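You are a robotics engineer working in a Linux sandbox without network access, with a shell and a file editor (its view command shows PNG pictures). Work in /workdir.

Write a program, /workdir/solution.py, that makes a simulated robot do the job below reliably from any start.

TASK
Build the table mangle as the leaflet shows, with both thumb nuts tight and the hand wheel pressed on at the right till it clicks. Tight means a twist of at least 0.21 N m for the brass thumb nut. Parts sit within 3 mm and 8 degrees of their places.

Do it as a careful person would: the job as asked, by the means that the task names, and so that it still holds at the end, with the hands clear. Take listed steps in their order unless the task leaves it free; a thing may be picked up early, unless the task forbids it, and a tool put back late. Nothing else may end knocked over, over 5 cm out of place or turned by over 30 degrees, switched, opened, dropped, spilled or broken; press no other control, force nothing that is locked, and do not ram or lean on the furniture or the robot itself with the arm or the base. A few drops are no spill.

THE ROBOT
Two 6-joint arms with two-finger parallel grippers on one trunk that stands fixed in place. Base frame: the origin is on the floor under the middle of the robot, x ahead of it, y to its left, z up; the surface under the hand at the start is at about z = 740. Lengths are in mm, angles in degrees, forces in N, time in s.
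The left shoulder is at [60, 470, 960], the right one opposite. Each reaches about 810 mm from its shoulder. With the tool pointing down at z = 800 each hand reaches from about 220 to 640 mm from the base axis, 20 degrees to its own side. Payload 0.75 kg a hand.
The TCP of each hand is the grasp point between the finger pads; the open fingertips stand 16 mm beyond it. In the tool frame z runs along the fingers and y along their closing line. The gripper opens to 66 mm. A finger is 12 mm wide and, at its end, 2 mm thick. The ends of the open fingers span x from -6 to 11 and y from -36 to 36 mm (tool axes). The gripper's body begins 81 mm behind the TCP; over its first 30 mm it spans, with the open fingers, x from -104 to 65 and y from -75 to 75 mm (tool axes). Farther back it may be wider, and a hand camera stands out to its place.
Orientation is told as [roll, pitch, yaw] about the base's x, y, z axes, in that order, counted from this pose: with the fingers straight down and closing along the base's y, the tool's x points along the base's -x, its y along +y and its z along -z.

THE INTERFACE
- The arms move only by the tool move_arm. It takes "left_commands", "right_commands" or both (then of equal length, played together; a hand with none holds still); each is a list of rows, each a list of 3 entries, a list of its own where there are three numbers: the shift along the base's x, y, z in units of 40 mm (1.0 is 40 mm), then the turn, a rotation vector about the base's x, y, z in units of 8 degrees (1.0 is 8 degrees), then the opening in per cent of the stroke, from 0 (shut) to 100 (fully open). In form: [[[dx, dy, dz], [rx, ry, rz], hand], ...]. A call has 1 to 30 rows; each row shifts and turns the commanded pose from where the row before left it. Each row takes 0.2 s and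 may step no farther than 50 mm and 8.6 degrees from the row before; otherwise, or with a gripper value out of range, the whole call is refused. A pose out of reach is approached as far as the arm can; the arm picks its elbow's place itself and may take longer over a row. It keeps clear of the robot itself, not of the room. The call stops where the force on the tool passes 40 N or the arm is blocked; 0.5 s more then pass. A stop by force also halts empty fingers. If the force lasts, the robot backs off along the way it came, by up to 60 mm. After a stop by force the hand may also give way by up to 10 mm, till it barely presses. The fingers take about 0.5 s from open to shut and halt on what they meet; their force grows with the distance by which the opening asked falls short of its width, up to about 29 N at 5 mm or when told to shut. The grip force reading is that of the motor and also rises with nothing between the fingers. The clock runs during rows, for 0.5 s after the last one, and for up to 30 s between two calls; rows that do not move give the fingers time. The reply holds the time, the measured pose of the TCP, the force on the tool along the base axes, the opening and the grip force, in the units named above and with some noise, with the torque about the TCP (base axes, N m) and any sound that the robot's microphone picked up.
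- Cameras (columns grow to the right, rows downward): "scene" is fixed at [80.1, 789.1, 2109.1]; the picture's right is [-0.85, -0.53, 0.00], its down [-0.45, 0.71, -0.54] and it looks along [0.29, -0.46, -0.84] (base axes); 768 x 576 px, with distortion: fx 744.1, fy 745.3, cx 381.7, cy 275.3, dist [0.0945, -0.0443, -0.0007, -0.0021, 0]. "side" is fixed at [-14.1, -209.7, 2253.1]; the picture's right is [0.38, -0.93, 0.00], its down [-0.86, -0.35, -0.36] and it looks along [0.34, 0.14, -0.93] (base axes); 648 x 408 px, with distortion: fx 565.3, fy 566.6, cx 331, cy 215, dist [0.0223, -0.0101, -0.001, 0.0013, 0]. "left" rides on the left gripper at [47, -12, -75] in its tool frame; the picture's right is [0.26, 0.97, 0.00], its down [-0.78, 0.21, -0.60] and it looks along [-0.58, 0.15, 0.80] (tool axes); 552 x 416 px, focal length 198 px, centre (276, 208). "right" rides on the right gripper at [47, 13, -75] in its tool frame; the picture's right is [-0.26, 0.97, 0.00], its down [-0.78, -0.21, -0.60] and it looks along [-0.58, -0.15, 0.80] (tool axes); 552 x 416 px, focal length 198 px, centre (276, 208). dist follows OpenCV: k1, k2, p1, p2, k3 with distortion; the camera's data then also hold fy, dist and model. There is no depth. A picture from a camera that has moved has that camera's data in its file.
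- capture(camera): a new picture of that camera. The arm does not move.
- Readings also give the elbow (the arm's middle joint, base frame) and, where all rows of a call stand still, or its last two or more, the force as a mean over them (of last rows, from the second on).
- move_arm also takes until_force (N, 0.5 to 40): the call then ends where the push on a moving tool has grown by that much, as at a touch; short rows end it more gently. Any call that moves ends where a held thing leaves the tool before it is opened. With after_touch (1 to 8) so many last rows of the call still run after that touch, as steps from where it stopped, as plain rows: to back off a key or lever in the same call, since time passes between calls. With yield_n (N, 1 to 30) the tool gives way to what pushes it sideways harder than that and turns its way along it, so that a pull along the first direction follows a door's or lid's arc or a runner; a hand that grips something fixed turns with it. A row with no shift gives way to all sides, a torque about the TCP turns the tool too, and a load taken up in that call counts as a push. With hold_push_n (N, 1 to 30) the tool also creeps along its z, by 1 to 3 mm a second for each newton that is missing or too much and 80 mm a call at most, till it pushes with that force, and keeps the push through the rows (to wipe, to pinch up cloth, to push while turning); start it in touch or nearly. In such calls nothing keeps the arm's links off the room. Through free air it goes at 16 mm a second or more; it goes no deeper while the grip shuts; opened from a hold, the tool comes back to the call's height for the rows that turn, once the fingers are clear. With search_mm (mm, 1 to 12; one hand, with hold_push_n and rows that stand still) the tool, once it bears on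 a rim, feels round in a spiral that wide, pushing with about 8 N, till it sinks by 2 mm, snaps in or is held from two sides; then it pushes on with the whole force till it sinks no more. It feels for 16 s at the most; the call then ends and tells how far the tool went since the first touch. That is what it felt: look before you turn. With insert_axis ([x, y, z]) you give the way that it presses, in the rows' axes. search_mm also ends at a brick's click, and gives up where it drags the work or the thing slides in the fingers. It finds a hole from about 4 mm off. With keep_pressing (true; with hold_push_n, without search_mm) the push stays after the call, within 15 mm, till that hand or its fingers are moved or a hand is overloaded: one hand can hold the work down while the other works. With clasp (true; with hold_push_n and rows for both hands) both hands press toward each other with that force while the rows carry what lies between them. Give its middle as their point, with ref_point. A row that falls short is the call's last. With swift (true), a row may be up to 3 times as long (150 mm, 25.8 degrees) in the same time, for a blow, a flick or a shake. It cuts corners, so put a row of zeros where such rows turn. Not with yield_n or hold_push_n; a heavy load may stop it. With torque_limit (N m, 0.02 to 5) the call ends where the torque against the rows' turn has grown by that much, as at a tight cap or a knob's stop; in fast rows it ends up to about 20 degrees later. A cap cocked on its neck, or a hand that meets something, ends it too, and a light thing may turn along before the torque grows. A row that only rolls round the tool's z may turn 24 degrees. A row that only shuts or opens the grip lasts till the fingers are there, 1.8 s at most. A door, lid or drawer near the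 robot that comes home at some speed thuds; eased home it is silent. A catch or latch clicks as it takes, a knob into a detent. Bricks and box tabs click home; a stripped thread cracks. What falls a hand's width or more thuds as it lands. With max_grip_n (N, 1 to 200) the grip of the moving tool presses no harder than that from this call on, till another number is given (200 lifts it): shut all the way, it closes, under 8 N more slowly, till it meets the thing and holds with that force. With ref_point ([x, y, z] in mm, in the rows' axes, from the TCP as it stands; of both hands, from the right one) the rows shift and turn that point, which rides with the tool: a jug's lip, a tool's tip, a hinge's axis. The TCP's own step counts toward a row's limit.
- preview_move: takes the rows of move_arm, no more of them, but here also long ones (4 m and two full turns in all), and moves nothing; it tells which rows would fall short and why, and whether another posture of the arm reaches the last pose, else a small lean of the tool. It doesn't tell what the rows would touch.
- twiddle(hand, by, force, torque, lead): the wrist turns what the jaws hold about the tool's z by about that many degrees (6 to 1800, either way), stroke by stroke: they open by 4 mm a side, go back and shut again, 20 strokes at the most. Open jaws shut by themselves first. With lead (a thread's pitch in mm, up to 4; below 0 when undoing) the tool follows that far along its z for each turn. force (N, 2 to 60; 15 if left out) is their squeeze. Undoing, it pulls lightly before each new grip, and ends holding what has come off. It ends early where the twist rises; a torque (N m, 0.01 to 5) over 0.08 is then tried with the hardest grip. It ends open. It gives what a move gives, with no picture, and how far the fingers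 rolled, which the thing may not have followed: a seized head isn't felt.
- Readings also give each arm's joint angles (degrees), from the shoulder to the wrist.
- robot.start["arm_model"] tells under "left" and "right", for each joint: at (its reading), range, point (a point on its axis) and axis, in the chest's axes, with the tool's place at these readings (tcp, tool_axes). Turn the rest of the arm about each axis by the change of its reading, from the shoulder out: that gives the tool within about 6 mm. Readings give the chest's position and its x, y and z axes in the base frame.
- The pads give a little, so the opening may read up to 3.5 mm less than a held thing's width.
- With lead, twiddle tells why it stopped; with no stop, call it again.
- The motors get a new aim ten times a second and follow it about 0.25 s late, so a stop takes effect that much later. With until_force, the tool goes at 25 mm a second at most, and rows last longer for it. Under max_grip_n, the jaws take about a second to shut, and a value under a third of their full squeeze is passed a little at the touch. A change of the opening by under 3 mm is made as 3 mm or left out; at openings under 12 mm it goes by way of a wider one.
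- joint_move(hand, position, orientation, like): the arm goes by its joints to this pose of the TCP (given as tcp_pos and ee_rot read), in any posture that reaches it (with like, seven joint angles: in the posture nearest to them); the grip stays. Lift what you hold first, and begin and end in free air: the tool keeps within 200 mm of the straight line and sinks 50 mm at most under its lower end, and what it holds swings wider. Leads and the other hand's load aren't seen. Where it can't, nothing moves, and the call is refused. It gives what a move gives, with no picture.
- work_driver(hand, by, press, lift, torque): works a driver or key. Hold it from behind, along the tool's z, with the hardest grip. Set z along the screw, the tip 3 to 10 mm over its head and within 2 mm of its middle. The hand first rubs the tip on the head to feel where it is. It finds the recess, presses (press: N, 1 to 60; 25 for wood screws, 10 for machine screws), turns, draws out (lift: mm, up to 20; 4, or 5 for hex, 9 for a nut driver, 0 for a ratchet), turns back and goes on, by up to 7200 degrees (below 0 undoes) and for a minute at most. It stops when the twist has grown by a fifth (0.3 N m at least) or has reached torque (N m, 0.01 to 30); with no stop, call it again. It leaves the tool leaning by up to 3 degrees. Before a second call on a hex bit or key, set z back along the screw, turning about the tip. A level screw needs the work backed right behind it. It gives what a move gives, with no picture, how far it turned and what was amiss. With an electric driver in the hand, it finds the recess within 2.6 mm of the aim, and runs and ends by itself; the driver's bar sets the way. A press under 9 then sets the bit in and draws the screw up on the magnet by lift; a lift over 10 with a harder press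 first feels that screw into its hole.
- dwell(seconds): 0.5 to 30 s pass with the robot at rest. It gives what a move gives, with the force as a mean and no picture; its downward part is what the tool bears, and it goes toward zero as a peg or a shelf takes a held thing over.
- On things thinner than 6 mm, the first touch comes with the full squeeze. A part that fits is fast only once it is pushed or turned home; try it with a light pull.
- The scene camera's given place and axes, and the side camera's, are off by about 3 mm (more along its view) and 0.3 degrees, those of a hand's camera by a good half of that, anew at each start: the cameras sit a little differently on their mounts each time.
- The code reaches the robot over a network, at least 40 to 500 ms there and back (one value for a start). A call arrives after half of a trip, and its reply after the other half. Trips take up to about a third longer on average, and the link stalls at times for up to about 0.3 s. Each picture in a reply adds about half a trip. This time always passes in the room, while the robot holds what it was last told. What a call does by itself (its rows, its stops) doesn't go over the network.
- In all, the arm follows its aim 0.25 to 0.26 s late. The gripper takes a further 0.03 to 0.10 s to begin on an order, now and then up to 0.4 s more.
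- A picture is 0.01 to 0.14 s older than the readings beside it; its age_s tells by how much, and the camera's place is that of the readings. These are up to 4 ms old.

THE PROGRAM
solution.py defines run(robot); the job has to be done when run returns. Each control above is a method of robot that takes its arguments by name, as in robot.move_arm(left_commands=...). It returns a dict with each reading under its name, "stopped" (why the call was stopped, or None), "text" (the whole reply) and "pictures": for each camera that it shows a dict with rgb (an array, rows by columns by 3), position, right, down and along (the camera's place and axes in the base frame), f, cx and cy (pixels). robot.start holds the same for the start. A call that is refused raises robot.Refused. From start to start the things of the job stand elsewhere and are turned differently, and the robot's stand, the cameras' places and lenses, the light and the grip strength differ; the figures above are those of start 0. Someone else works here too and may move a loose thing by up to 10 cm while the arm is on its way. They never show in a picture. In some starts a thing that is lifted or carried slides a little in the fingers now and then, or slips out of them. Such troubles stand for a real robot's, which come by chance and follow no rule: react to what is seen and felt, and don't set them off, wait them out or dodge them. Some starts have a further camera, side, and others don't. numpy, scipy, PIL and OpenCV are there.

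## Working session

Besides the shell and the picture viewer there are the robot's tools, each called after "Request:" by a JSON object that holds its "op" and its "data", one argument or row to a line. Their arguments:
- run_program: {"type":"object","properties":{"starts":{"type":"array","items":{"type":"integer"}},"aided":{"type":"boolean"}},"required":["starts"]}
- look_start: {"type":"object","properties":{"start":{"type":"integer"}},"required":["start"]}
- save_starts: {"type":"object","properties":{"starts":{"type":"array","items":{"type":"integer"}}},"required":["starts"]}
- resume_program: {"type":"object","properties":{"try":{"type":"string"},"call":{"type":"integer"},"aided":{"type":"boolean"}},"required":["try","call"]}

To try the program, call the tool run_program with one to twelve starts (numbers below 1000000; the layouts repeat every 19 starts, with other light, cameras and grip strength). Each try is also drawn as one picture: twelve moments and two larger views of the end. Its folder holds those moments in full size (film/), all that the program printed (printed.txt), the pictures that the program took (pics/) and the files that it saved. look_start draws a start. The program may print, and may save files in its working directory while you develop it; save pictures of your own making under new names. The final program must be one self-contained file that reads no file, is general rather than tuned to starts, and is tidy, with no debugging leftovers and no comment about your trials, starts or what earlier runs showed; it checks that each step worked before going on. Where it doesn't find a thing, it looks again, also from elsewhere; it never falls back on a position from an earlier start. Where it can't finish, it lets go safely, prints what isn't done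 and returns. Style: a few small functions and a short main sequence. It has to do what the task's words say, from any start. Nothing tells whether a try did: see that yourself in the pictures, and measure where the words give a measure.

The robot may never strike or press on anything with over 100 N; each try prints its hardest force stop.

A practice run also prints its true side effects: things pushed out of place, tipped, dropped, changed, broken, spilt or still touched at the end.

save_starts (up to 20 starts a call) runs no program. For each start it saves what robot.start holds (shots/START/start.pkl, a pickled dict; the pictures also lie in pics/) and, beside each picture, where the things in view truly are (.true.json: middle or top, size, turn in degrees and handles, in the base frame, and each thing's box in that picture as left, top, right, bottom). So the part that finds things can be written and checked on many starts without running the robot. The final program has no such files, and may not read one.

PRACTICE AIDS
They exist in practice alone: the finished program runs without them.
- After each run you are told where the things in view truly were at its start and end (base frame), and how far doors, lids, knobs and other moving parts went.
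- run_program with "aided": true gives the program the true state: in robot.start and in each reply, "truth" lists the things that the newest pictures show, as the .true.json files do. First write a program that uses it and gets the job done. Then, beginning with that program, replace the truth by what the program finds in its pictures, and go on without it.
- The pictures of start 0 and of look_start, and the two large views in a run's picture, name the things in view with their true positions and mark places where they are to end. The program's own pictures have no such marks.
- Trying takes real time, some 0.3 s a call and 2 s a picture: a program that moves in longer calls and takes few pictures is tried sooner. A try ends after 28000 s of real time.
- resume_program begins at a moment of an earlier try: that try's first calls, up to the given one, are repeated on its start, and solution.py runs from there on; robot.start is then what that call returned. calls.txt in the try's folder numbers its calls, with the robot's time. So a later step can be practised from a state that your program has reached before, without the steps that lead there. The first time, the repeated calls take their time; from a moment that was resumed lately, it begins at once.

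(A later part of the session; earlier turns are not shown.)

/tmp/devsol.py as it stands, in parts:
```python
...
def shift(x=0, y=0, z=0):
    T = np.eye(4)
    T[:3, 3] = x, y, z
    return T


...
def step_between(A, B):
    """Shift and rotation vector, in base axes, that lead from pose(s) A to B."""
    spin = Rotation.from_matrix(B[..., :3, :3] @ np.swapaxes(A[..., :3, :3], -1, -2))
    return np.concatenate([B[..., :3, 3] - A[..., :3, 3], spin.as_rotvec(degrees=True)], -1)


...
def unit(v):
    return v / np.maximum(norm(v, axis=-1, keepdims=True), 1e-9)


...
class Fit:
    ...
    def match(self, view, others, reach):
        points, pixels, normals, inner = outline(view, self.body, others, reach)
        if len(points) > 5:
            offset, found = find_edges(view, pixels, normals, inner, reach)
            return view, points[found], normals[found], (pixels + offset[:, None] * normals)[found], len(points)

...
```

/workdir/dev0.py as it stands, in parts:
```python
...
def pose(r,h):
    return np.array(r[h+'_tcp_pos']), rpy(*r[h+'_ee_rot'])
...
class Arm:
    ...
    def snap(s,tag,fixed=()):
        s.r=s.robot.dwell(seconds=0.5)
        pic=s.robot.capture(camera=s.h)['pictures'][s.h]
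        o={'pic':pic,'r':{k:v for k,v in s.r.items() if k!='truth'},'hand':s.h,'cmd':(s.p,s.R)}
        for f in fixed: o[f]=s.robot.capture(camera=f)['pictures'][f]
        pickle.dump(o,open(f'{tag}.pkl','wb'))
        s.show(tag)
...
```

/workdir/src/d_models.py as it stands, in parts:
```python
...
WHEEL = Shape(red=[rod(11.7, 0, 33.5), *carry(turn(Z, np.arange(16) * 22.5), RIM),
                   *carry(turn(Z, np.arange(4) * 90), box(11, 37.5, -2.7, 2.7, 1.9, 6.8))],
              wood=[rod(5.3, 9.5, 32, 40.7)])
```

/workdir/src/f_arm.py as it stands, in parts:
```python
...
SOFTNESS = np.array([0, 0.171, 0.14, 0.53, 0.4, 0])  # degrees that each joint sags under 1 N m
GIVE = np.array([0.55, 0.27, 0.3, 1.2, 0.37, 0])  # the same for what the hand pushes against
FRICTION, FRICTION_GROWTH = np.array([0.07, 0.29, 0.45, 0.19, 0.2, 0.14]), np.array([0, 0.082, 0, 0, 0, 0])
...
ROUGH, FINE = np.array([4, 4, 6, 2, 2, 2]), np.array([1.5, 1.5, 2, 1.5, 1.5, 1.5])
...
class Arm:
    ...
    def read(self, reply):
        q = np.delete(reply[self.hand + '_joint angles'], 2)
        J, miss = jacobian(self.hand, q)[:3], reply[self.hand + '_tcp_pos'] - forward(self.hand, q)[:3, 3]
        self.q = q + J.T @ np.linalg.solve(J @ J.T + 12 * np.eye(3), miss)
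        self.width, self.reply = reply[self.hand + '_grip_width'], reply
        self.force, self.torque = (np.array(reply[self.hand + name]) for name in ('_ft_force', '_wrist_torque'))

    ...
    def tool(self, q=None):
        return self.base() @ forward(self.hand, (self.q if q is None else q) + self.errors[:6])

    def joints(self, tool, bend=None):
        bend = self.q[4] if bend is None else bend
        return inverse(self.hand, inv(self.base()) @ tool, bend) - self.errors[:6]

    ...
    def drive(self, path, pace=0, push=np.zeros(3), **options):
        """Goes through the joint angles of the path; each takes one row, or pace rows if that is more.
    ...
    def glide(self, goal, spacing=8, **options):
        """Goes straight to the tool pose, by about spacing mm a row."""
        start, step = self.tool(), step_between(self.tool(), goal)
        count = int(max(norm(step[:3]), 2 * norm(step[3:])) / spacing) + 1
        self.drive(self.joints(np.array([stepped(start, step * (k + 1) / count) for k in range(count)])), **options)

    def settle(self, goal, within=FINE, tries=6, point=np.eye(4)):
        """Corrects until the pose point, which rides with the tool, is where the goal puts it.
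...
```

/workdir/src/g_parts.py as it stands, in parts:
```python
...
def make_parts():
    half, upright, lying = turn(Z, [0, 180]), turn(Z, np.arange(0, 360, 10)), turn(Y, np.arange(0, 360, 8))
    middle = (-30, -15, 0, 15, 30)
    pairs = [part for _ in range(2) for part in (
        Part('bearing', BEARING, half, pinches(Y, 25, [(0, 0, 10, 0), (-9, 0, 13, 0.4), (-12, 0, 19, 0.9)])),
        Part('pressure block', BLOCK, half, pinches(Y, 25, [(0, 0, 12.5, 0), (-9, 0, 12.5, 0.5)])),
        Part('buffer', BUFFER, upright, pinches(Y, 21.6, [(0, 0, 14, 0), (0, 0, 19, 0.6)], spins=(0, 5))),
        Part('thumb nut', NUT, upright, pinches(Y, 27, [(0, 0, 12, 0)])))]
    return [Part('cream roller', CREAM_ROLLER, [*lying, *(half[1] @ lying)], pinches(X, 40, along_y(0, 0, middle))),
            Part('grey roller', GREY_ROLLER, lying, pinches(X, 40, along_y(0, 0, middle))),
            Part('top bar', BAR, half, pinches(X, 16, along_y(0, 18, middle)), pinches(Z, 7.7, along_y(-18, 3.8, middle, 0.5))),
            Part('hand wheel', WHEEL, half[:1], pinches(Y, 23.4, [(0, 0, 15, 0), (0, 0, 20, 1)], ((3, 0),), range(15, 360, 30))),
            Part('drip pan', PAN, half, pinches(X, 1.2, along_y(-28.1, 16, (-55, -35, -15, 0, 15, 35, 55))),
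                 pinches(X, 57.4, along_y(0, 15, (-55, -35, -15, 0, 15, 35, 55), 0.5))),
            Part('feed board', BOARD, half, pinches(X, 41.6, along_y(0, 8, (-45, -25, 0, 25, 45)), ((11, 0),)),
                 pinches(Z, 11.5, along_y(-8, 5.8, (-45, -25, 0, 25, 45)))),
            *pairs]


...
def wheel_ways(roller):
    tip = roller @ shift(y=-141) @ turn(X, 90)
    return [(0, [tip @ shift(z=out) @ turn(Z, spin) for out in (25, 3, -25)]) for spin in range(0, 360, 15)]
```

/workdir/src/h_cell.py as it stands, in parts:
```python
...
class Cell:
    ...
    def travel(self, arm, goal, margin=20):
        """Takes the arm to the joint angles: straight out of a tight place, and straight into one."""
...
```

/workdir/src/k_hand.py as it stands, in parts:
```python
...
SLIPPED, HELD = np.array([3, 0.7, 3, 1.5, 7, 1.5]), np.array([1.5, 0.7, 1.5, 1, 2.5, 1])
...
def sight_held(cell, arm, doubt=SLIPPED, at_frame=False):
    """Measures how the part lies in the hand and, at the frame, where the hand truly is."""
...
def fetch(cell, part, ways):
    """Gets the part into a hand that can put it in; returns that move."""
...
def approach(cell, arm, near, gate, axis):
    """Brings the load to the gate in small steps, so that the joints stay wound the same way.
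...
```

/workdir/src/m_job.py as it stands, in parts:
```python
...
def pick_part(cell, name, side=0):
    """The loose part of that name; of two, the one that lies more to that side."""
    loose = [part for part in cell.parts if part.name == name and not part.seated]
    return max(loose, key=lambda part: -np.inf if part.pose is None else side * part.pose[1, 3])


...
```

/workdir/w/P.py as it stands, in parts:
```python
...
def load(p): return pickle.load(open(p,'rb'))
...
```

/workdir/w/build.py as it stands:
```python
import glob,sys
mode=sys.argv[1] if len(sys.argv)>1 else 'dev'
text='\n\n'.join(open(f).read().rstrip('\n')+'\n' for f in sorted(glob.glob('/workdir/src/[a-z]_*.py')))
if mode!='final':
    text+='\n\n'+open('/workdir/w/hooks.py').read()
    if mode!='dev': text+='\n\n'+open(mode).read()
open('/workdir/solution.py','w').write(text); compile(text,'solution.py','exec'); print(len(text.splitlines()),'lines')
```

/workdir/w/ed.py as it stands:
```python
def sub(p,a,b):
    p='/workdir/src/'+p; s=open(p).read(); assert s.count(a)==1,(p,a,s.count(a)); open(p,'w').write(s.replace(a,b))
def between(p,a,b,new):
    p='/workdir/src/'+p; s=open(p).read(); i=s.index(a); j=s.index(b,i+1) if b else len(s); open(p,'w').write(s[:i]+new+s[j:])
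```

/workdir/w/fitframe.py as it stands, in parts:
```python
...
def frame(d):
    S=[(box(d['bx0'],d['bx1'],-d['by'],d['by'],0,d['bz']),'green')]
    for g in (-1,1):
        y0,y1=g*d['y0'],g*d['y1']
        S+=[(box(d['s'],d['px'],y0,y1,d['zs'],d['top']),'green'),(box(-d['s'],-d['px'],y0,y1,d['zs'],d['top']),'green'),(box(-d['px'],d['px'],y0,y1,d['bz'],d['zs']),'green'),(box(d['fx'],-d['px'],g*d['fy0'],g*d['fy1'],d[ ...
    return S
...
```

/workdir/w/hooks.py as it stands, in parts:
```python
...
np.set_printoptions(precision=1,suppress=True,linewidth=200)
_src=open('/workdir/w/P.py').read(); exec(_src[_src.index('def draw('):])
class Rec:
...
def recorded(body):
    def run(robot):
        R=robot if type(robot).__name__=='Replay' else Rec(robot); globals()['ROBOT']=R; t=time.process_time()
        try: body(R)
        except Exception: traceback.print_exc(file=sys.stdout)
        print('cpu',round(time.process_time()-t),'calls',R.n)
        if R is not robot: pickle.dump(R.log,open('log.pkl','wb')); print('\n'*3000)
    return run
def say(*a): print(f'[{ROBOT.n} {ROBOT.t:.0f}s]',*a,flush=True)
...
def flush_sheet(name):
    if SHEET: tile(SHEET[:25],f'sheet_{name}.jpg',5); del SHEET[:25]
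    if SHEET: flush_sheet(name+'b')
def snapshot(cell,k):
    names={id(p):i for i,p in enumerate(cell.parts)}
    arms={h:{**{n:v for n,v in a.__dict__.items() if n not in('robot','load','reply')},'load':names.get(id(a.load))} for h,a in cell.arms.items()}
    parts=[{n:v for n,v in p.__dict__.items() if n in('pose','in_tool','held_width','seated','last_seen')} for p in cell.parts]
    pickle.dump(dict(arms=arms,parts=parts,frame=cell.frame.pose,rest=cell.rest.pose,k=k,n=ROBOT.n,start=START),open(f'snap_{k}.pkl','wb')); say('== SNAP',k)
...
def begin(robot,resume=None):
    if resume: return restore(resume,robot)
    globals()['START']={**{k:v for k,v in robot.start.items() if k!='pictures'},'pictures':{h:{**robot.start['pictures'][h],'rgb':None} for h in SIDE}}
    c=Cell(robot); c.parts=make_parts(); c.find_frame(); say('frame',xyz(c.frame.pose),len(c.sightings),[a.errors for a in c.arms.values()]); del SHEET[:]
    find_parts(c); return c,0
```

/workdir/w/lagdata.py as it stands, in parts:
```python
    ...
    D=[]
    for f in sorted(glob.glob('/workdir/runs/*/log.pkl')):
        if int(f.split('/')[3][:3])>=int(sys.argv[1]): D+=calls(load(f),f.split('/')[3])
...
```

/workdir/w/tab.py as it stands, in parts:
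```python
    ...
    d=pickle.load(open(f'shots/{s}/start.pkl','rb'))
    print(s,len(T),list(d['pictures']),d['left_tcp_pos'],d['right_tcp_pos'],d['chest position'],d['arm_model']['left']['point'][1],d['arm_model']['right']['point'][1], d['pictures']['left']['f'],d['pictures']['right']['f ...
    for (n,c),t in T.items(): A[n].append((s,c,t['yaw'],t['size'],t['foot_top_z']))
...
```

```bash
cd /workdir && cat > /tmp/a.py <<'EOF'
exec(open('/workdir/w/P.py').read())
import re
for f in sorted(glob.glob('/workdir/runs/*/log.pkl')):
    if int(f.split('/')[3][:3])<26: continue
    L=load(f); seen=collections.Counter()
    for i,(name,kw,r) in enumerate(L):
        for line in r.get('text','').split('\n'):
            if not re.match(r'(t:|left_|right_|chest|right joints|left joints)',line): seen[re.sub(r'[-\d.]+','#',line)[:150]]+=1
    print(f,dict(seen))
L=load('/workdir/runs/038_start20/log.pkl'); print(L[-1][2].keys())
for name,kw,r in L[-22:]: print(r['right_joint angles'],r['right_ft_force'],r['right_tcp_pos'],r['right_grip_width'])
print(L[-1][2]['text'])
EOF
python /tmp/a.py
```

```text
/workdir/runs/026_start20/log.pkl {'taken': 63, 'stops so far: #': 379, 'stopped in row # (left hand): the arm was blocked; the commanded pose is now the measured one': 2, '': 2}
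/workdir/runs/027_start20/log.pkl {'stops so far: #': 15, 'stopped in row # (left hand): the arm was blocked; the commanded pose is now the measured one': 1}
/workdir/runs/028_start20/log.pkl {'taken': 22, 'stops so far: #': 109}
/workdir/runs/029_start20/log.pkl {'taken': 7, 'stops so far: #': 25}
/workdir/runs/030_start20/log.pkl {'taken': 9, 'stops so far: #': 22}
/workdir/runs/031_start20/log.pkl {'taken': 14, 'stops so far: #': 204, 'stops so far: #, the hardest at # N': 1, 'stopped in row # (right hand): the force on the tool passed its limit at # N (the readings are from after the stop); the commanded pose is now the mea': 1}
/workdir/runs/032_start20/log.pkl {'taken': 21, 'stops so far: #': 213, 'stopped in row # (left hand): the torque grew by the amount asked; the commanded pose is now the measured one': 3}
/workdir/runs/033_start20/log.pkl {'taken': 15, 'stops so far: #': 103}
/workdir/runs/034_start20/log.pkl {'taken': 6, 'stops so far: #': 16, '': 1}
/workdir/runs/035_start20/log.pkl {'taken': 3, 'stops so far: #': 24}
/workdir/runs/036_start20/log.pkl {'taken': 10, 'stops so far: #': 44, '': 1}
/workdir/runs/037_start20/log.pkl {'taken': 6, 'stops so far: #': 96}
/workdir/runs/038_start20/log.pkl {'taken': 6, 'stops so far: #': 62, 'stopped in row # (right hand): the arm was blocked; the commanded pose is now the measured one': 1}
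dict_keys(['stopped', 'text', 't', 'left_tcp_pos', 'left_ee_rot', 'left_ft_force', 'left_wrist_torque', 'left_grip_width', 'left_grip_force', 'left_joint angles', 'left_elbow', 'right_tcp_pos', 'right_ee_rot', 'right_ft_force', 'right_wrist_torque', 'right_grip_width', 'right_grip_force', 'right_joint angles', 'right_elbow', "right joints allow a turn about the tool's z of", 'chest position', 'chest axes', 'stops so far', 'stopped in row 1 (right hand)', 'pictures'])
[32.9, 61.0, 0.0, 68.3, 126.1, 35.9, 158.1] [-0.7, -3.0, -1.4] [589.6, -14.7, 814.0] 23.2
[33.2, 61.4, 0.0, 67.4, 125.4, 35.5, 158.6] [-2.1, -2.9, -0.1] [589.8, -10.8, 814.1] 23.2
[33.6, 61.8, 0.0, 66.5, 125.5, 35.0, 159.1] [-1.6, -2.6, 0.1] [589.7, -6.5, 813.8] 23.2
[33.6, 62.3, 0.0, 65.7, 125.6, 34.8, 159.5] [-5.0, -5.4, 1.3] [591.6, -5.4, 813.6] 23.2
[33.6, 62.3, 0.0, 65.4, 124.9, 34.4, 160.3] [-5.5, -7.8, 2.1] [591.9, -5.0, 813.6] 23.5
[33.7, 62.3, 0.0, 65.4, 125.1, 34.2, 159.9] [-6.6, -7.6, 0.2] [592.0, -4.7, 813.5] 23.5
[33.7, 62.3, 0.0, 65.4, 125.2, 34.2, 159.8] [-7.6, -11.0, 1.1] [591.9, -4.5, 813.4] 23.2
[33.8, 62.4, 0.0, 65.2, 125.0, 34.1, 160.3] [-6.6, -11.2, 1.8] [591.9, -4.0, 813.3] 23.2
[33.8, 62.4, 0.0, 65.2, 125.1, 34.1, 159.9] [-4.8, -9.8, -0.7] [591.9, -3.6, 813.4] 23.2
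[33.9, 62.5, 0.0, 65.2, 125.7, 34.1, 159.2] [-10.7, -16.2, 2.6] [592.0, -3.2, 813.4] 23.2
[33.8, 62.5, 0.0, 65.1, 125.2, 34.1, 159.8] [-7.6, -14.4, 1.4] [592.0, -3.2, 813.5] 23.2
[33.8, 62.5, 0.0, 65.1, 125.1, 34.1, 159.9] [-8.7, -14.9, -1.6] [592.0, -3.1, 813.5] 23.2
[33.8, 62.5, 0.0, 65.0, 124.7, 33.9, 160.3] [-7.9, -18.3, 0.1] [591.9, -2.8, 813.4] 23.5
[33.9, 62.5, 0.0, 65.0, 125.2, 33.9, 159.5] [-9.4, -19.4, 2.8] [591.9, -2.5, 813.3] 23.5
[33.9, 62.5, 0.0, 65.0, 125.2, 33.9, 159.5] [-8.9, -19.1, 0.8] [591.9, -2.4, 813.3] 23.5
[33.9, 62.6, 0.0, 64.9, 125.1, 33.9, 159.7] [-7.9, -21.7, 0.2] [591.9, -2.1, 813.3] 23.5
[33.9, 62.6, 0.0, 64.7, 124.7, 33.8, 160.3] [-6.8, -21.1, -1.0] [592.0, -1.9, 813.3] 23.5
[34.0, 62.6, 0.0, 64.7, 124.8, 33.7, 160.1] [-4.4, -19.7, -3.4] [592.1, -1.3, 813.6] 23.2
[34.0, 62.7, 0.0, 64.5, 124.7, 33.8, 160.3] [-6.5, -20.4, -0.9] [591.9, -0.4, 813.8] 23.2
[34.1, 62.9, 0.0, 64.1, 124.5, 33.8, 160.6] [-7.8, -22.4, 2.2] [592.1, 0.3, 813.7] 23.2
[34.1, 62.9, 0.0, 64.1, 124.8, 33.6, 160.1] [-4.7, -21.1, -3.4] [592.1, 0.5, 813.4] 23.2
[34.0, 62.9, 0.0, 64.2, 124.7, 33.7, 160.4] [-6.8, -6.4, 0.7] [592.5, -0.2, 813.3] 23.2
t: 2004.5
left_tcp_pos: [390.0, 470.1, 1199.5]
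left_ee_rot: [0.1, -14.7, 0.1]
left_ft_force: [1.3, 0.0, 1.0]
left_wrist_torque: [0.0, 0.04, 0.02]
left_grip_width: 56.0
left_grip_force: 0.0
left_joint angles: [0.1, -9.8, 0.0, 74.7, -0.1, 100.4, 0.1]
left_elbow: [68.1, 470.1, 1266.0]
right_tcp_pos: [592.5, -0.2, 813.3]
right_ee_rot: [-73.8, -26.8, 144.7]
right_ft_force: [-6.8, -6.4, 0.7]
right_wrist_torque: [0.14, 0.02, -0.14]
right_grip_width: 23.2
right_grip_force: 33.5
right_joint angles: [34.0, 62.9, 0.0, 64.2, 124.7, 33.7, 160.4]
right_elbow: [304.0, -304.9, 1043.9]
right joints allow a turn about the tool's z of: [10.0, -330.0]
chest position: [-0.2, -0.1, 960.0]
chest axes: [[1.0, 0.0, 0.0002], [0.0, 1.0, 0.0002], [-0.0002, -0.0002, 1.0]]
stops so far: 3
stopped in row 1 (right hand): the arm was blocked; the commanded pose is now the measured one
```

View /workdir/runs/038_start20/film.png

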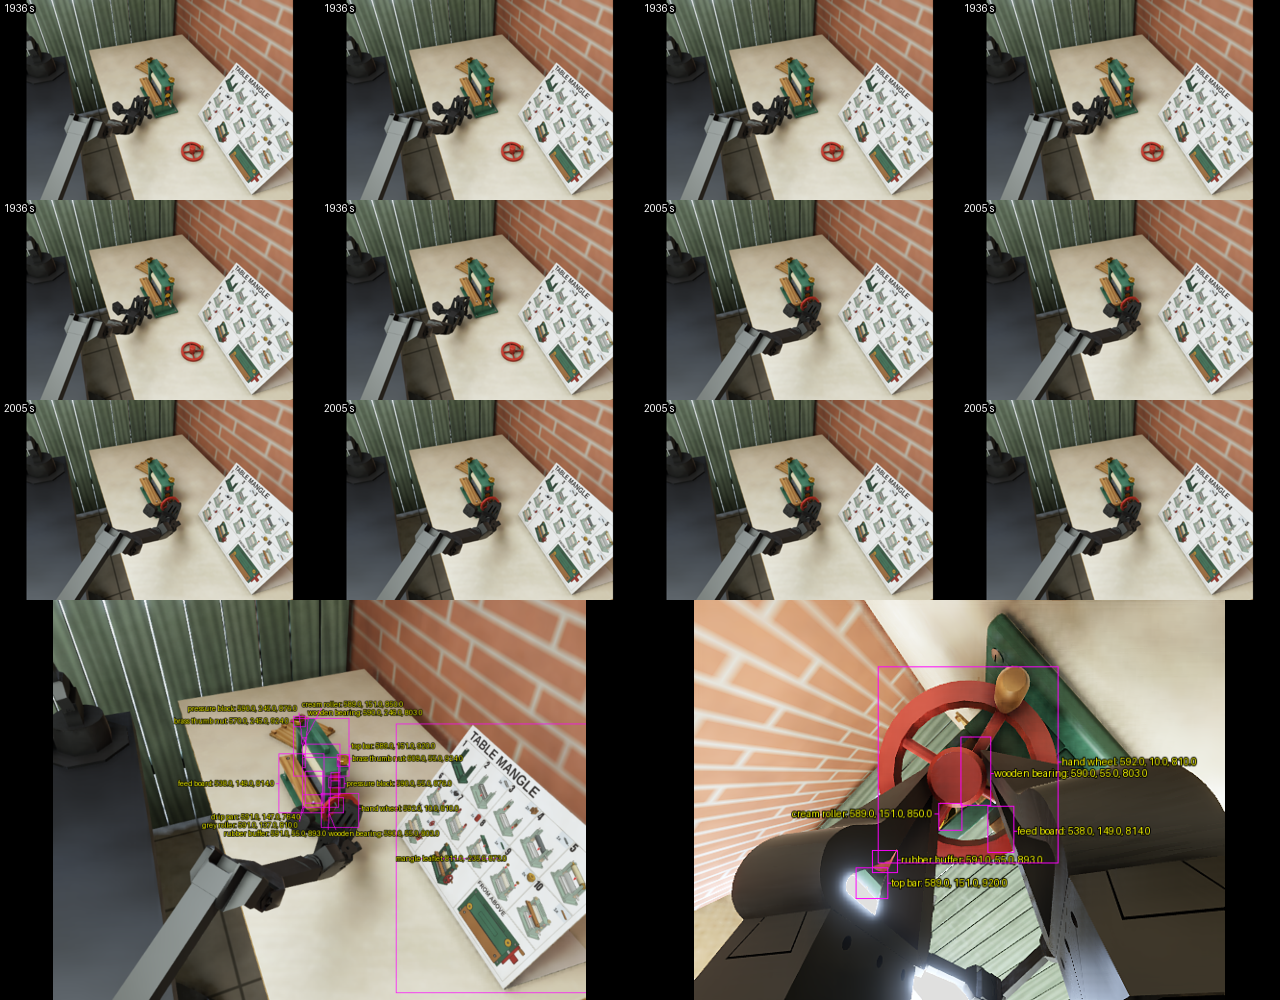

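```bash
cd /workdir && ls pics runs/00[3-6]* | head -80; ls w/*.png
```

```text
pics:

runs/003_start2:
calls.txt
film
film.png
pics
printed.txt
solution.py

runs/004_start2:
calls.txt
film
film.png
fl0.pkl
fl1.pkl
fl10.pkl
fl11.pkl
fl12.pkl
fl13.pkl
fl14.pkl
fl15.pkl
fl16.pkl
fl2.pkl
fl3.pkl
fl4.pkl
fl5.pkl
fl6.pkl
fl7.pkl
fl8.pkl
fl9.pkl
fr0.pkl
fr1.pkl
fr10.pkl
fr11.pkl
fr12.pkl
fr13.pkl
fr2.pkl
fr3.pkl
fr4.pkl
fr5.pkl
fr6.pkl
fr7.pkl
fr8.pkl
fr9.pkl
leaf0.pkl
leaf1.pkl
leaf2.pkl
leaf3.pkl
leaf4.pkl
leaf5.pkl
leaf6.pkl
pics
printed.txt
solution.py

runs/005_start2:
calls.txt
film
film.png
l0.pkl
l1.pkl
l10.pkl
l12.pkl
l13.pkl
l14.pkl
l15.pkl
l2.pkl
l3.pkl
l4.pkl
l5.pkl
l7.pkl
l8.pkl
l9.pkl
pics
printed.txt
r0.pkl
r1.pkl
r10.pkl
r11.pkl
w/c.png
w/c2.png
w/fm_l.png
w/fm_r.png
w/m0.png
w/m1.png
w/m2.png
w/m3.png
```

```bash
cd /workdir && cat > /tmp/a.py <<'EOF'
import pickle,cv2,numpy as np
ims=[]
for k in range(7):
    o=pickle.load(open(f'/workdir/runs/004_start2/leaf{k}.pkl','rb'))
    p=o['pic'] if isinstance(o,dict) and 'pic' in o else o
    ims.append(cv2.rotate(np.uint8(p['rgb'])[...,::-1].copy(),cv2.ROTATE_180))
ims+= [ims[0]*0]*2
cv2.imwrite('/workdir/w/c.png',np.vstack([np.hstack(ims[i:i+3]) for i in (0,3,6)]))
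EOF
python /tmp/a.py
```

```text
(no output)
```

View /workdir/w/c.png

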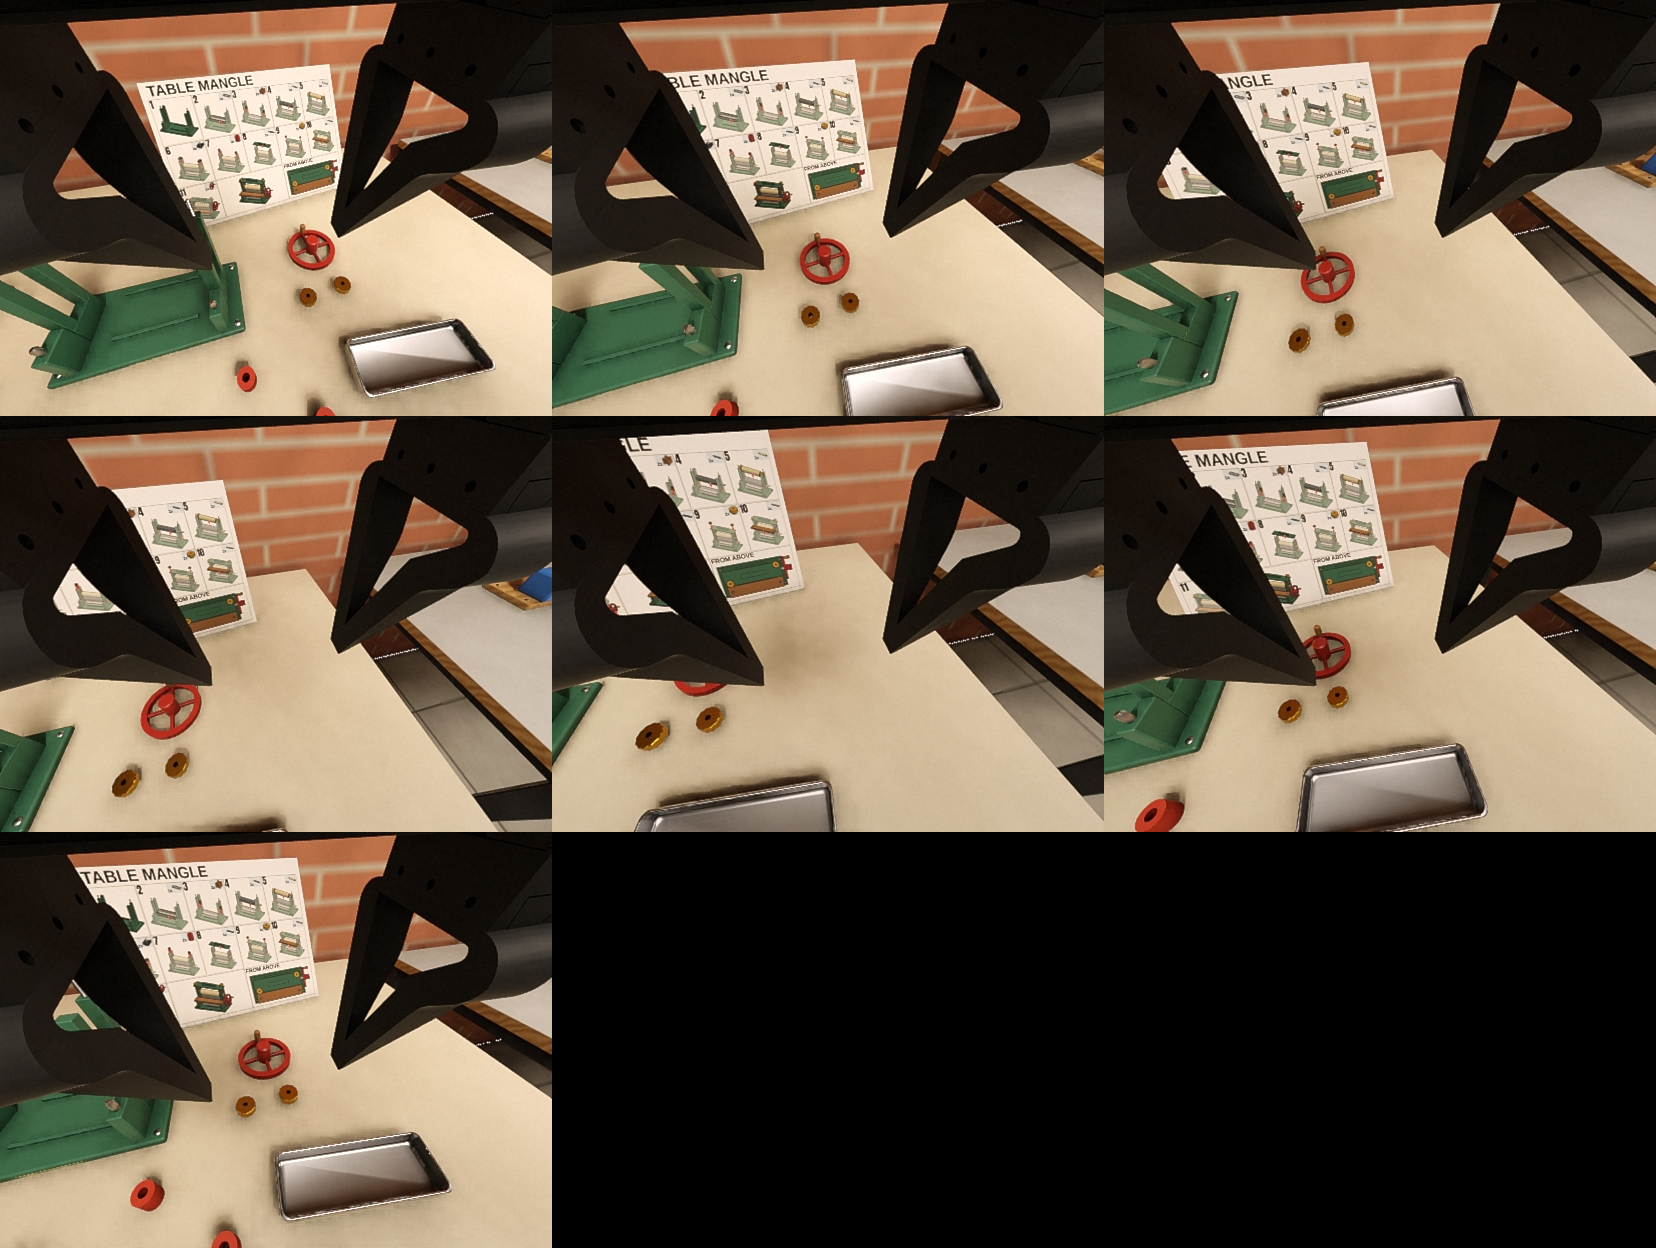

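```bash
cd /workdir && ls runs/038_start20/film runs/006_start2 | head -60; python -c "
import cv2,glob
for f in sorted(glob.glob('runs/038_start20/film/*')): print(f,cv2.imread(f).shape)
im=cv2.imread(sorted(glob.glob('runs/038_start20/film/*'))[0]); h,w=im.shape[:2]
cv2.imwrite('w/c.png',cv2.resize(im[int(h*.55):,int(w*.6):],None,fx=5,fy=5,interpolation=cv2.INTER_CUBIC))"
```

```text
runs/006_start2:
calls.txt
film
film.png
l0.pkl
l1.pkl
l10.pkl
l11.pkl
l11_0.pkl
l11_1.pkl
l12.pkl
l13.pkl
l14.pkl
l14_0.pkl
l14_1.pkl
l15.pkl
l16.pkl
l17.pkl
l17_0.pkl
l17_1.pkl
l18.pkl
l19.pkl
l2.pkl
l20.pkl
l20_0.pkl
l20_1.pkl
l21.pkl
l22.pkl
l23.pkl
l23_0.pkl
l23_1.pkl
l24.pkl
l25.pkl
l26.pkl
l26_0.pkl
l27.pkl
l28.pkl
l29.pkl
l29_0.pkl
l29_1.pkl
l2_0.pkl
l2_1.pkl
l3.pkl
l30.pkl
l31.pkl
l32.pkl
l32_0.pkl
l32_1.pkl
l33.pkl
l34.pkl
l35.pkl
l35_0.pkl
l35_1.pkl
l4.pkl
l5.pkl
l5_0.pkl
l5_1.pkl
l6.pkl
l7.pkl
l8.pkl
runs/038_start20/film/00_1936s.png (400, 640, 3)
runs/038_start20/film/01_1936s.png (400, 640, 3)
runs/038_start20/film/02_1936s.png (400, 640, 3)
runs/038_start20/film/03_1936s.png (400, 640, 3)
runs/038_start20/film/04_1936s.png (400, 640, 3)
runs/038_start20/film/05_1936s.png (400, 640, 3)
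runs/038_start20/film/06_2005s.png (400, 640, 3)
runs/038_start20/film/07_2005s.png (400, 640, 3)
runs/038_start20/film/08_2005s.png (400, 640, 3)
runs/038_start20/film/09_2005s.png (400, 640, 3)
runs/038_start20/film/10_2005s.png (400, 640, 3)
runs/038_start20/film/11_2005s.png (400, 640, 3)
```

View /workdir/w/c.png

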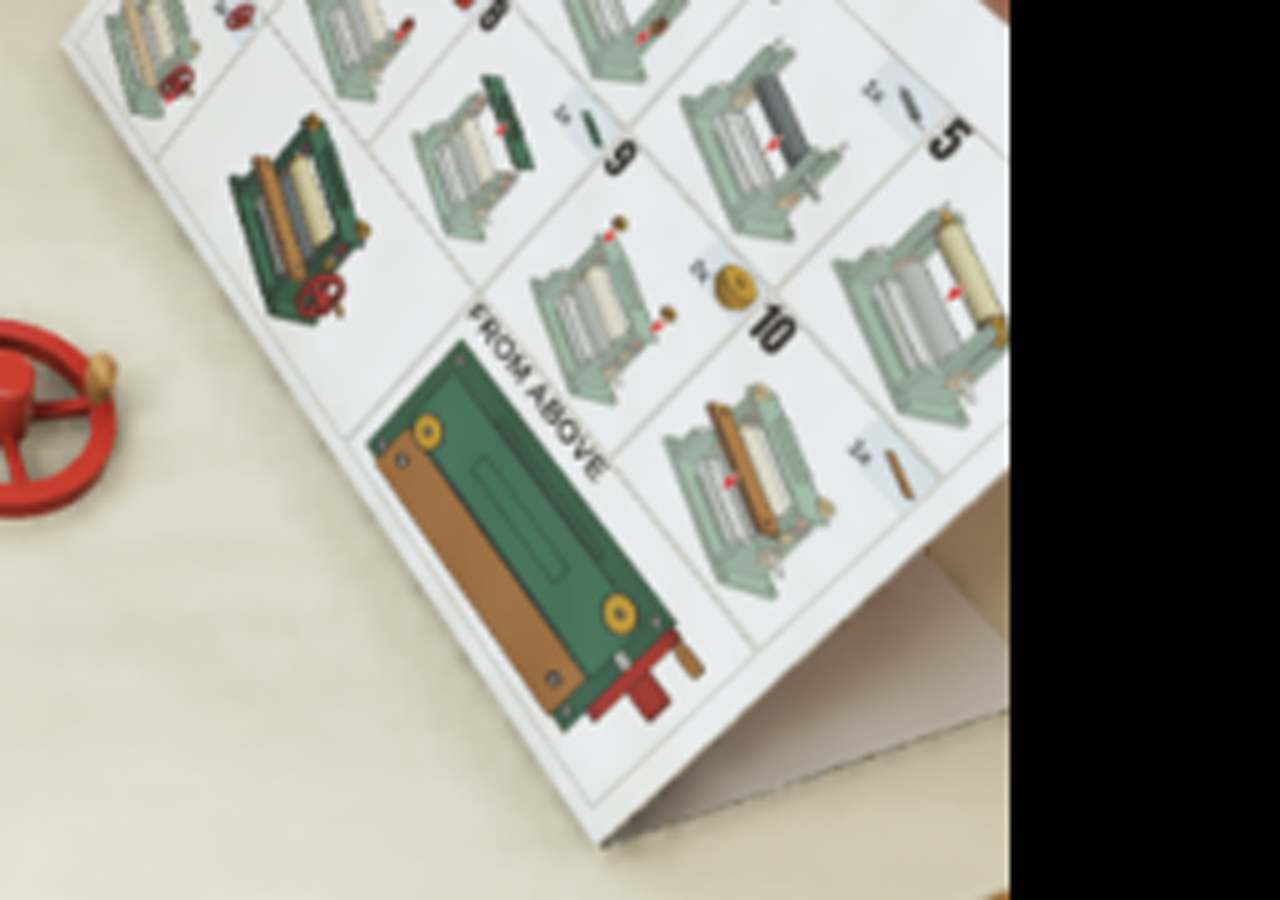

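```bash
cd /workdir && cat > /tmp/a.py <<'EOF'
import cv2,numpy as np
im=cv2.imread('/workdir/w/c.png')
P=np.array([[-19.5,95],[19.5,-95],[-52,95],[-52,-95],[49.3,124.6],[-69.7,124.6],[-69.7,-124.6]]); U=np.array([[428,431],[620,613],[402,459],[553,679],[462,340],[367,443],[563,733.]])
Q=np.c_[(135-P[:,1])*4,(65-P[:,0])*4]; H,_=cv2.findHomography(U,Q); print((cv2.perspectiveTransform(U[None],H)[0]-Q)/4)
o=cv2.warpPerspective(im,H,(1240,600),flags=cv2.INTER_CUBIC)
for y in (-110,-120,-130,-140,-150,-160): x=(135-y)*4; cv2.line(o,(x,0),(x,600),(255,0,0),1); cv2.putText(o,str(-y),(x-14,20),0,.45,(0,0,0),1)
cv2.imwrite('/workdir/w/c2.png',cv2.resize(o[:,800:],None,fx=2,fy=2))
EOF
python /tmp/a.py
```

```text
[[ 0.11569125  0.19655353]
 [-0.06231728 -0.16011545]
 [ 0.16205437 -0.01848121]
 [ 0.09751444  0.21096266]
 [-0.03994368  0.00967778]
 [-0.2085823  -0.17227992]
 [-0.06441146 -0.06632369]]
```

View /workdir/w/c2.png

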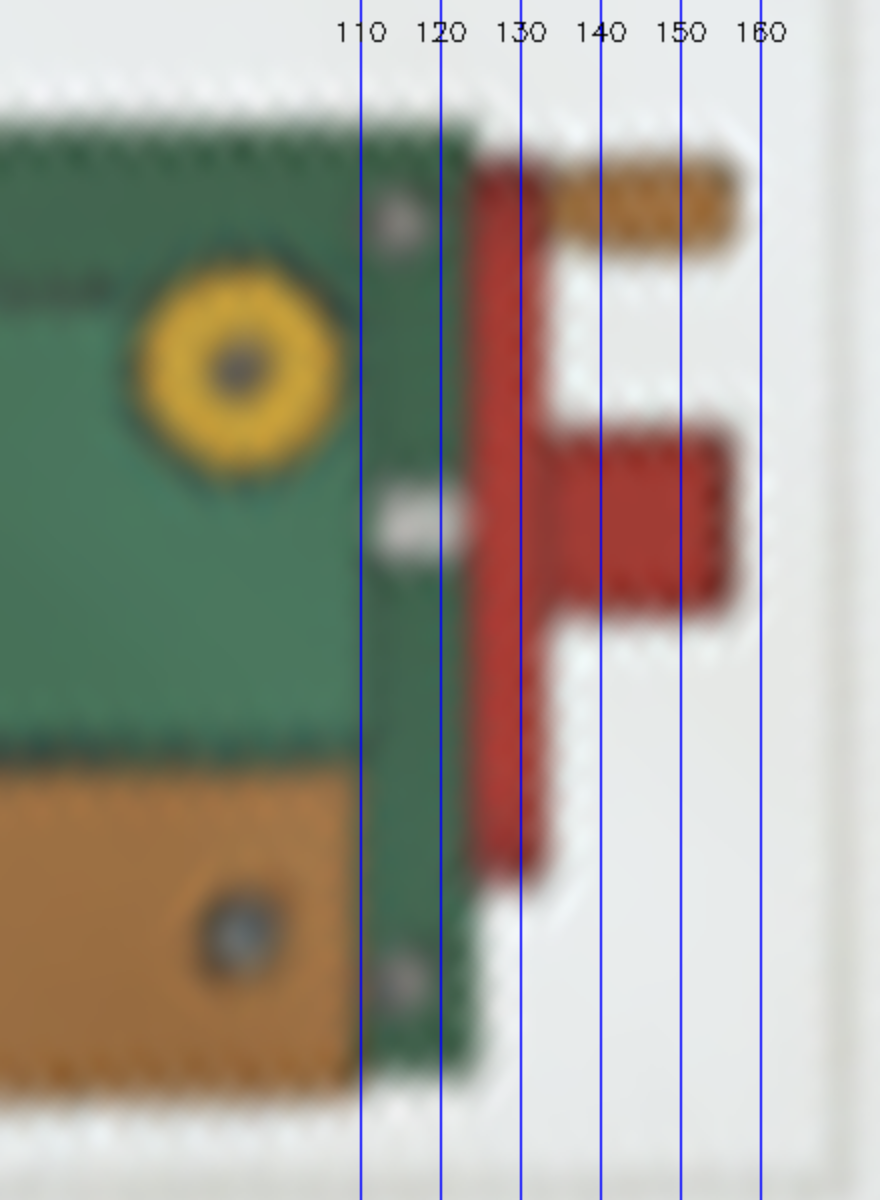

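```bash
cd /workdir && python - <<'EOF'
exec(open('/workdir/w/ed.py').read())
sub('g_parts.py',"[(0, 0, 15, 0), (0, 0, 20, 1)], ((3, 0),), range(15, 360, 30))","[(0, 0, 13, 0), (0, 0, 14.5, 0.5)], ((14, 0),), range(0, 360, 90))")
sub('g_parts.py',"(25, 3, -25)]) for spin in range(0, 360, 15)]","(25, 3, -17.5)]) for spin in range(0, 360, 10)]")
sub('f_arm.py',"GIVE = np.array([0.55,","GIVE = np.array([0.8,")
EOF
cat > w/cur.py <<'EOF'
def job(robot):
    c,k=begin(robot,'/workdir/runs/033_start20/snap_13.pkl')
    part=pick_part(c,'hand wheel'); ways=[(cost,c.frame.pose@np.array(w)) for cost,w in wheel_ways(shift(1.1,0,69.1))]
    try:
        move=fetch(c,part,ways)
        arm,(hover,gate,end)=move.arm,move.way
        c.travel(arm, arm.joints(hover @ move.grip, move.bend))
        sight_held(c, arm, at_frame=True)
        arm.settle(hover @ inv(part.in_tool), ROUGH, point=part.in_tool)
        axis=unit(end[:3,3]-gate[:3,3]); near=shift(*-11*axis)@gate
        arm.glide(near @ inv(part.in_tool)); v=sight_held(c,arm,HELD,at_frame=True)
        say(arm.q,part.in_tool,arm.tool())
        lead=approach(c,arm,near,gate,axis)
        free=arm.force; push=0; depth=0; side=0; snapped=False
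        for k in range(50):
            goal=lead@shift(*(depth+1.3)*axis)@gate
            arm.drive([arm.joints(goal@inv(part.in_tool))],push=push*axis+[side,0,0]); s=step_between(gate,arm.tool()@part.in_tool)
            say(push,side,s,arm.force-free,arm.torque,arm.reply['text'].split('\n')[-1])
            if 'click' in arm.reply['text']: say(arm.reply['text']); break
            if s[1]-depth<0.4:
                if depth>15 and not snapped: snapped=True; pickle.dump((move.way,lead,free,depth),open('way.pkl','wb')); snapshot(c,20)
                push+=1.5; side=max(0,(push-14.5)*0.53/0.47)
            depth=max(depth,s[1])
            if norm(s[[0,2]])>4 or push>27: break
        snapshot(c,21)
        v=sight_held(c,arm,SLIPPED,at_frame=True); say(step_between(gate,arm.tool()@part.in_tool))
    finally: flush_sheet('w')
run=recorded(job)
EOF
python w/build.py w/cur.py
```

```text
1745 lines
```

Request:
{"op": "resume_program", "data": {
  "try": "033_start20",
  "call": 1408
}}

```text
start 20: the program ran to its end; ended at 2000 s after 68 calls; force stops 0; side effects: mangle wheel is still touched; picture: runs/039_start20/film.png
truly, at the start (base frame, mm): drip pan middle [412.0, -161.0, 752.0], turned -107.0 degrees; wooden bearing middle [413.0, 309.0, 753.0], turned -79.0 degrees; pressure block middle [469.0, 88.0, 754.0], turned -125.0 degrees; rubber buffer middle [412.0, 21.0, 752.0], turned -70.0 degrees; wooden bearing middle [423.0, 239.0, 753.0], turned -70.0 degrees; pressure block middle [463.0, 170.0, 754.0], turned -108.0 degrees; rubber buffer middle [471.0, -40.0, 752.0], turned -72.0 degrees; grey roller middle [694.0, 465.0, 768.0], turned -152.0 degrees; cream roller middle [612.0, 438.0, 768.0], turned 28.0 degrees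; top bar middle [491.0, 451.0, 753.0], turned -91.0 degrees; feed board middle [385.0, 477.0, 746.0], turned -81.0 degrees; brass thumb nut middle [562.0, -89.0, 748.0], turned -70.0 degrees; brass thumb nut middle [502.0, -142.0, 748.0], turned -125.0 degrees; hand wheel middle [596.0, -208.0, 757.0], turned -103.0 degrees
truly, at the end (base frame, mm): drip pan middle [591.0, 147.0, 764.0], turned -90.0 degrees; wooden bearing middle [590.0, 246.0, 803.0], turned -90.0 degrees; pressure block middle [590.0, 56.0, 876.0], turned -90.0 degrees; wooden bearing middle [590.0, 56.0, 803.0], turned -90.0 degrees; pressure block middle [590.0, 246.0, 876.0], turned 90.0 degrees; rubber buffer middle [591.0, 55.0, 893.0], turned -45.0 degrees; grey roller middle [591.0, 137.0, 810.0], turned 0.0 degrees; cream roller middle [589.0, 151.0, 850.0], turned 0.0 degrees; top bar middle [589.0, 151.0, 920.0], turned -90.0 degrees; feed board middle [538.0, 149.0, 814.0], turned -90.0 degrees; brass thumb nut middle [570.0, 245.0, 924.0], turned 36.0 degrees; brass thumb nut middle [609.0, 55.0, 924.0], turned -94.0 degrees; hand wheel middle [591.0, 11.0, 810.0], turned -180.0 degrees; mangle leaflet middle [811.0, -235.0, 873.0], turned -92.0 degrees
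```

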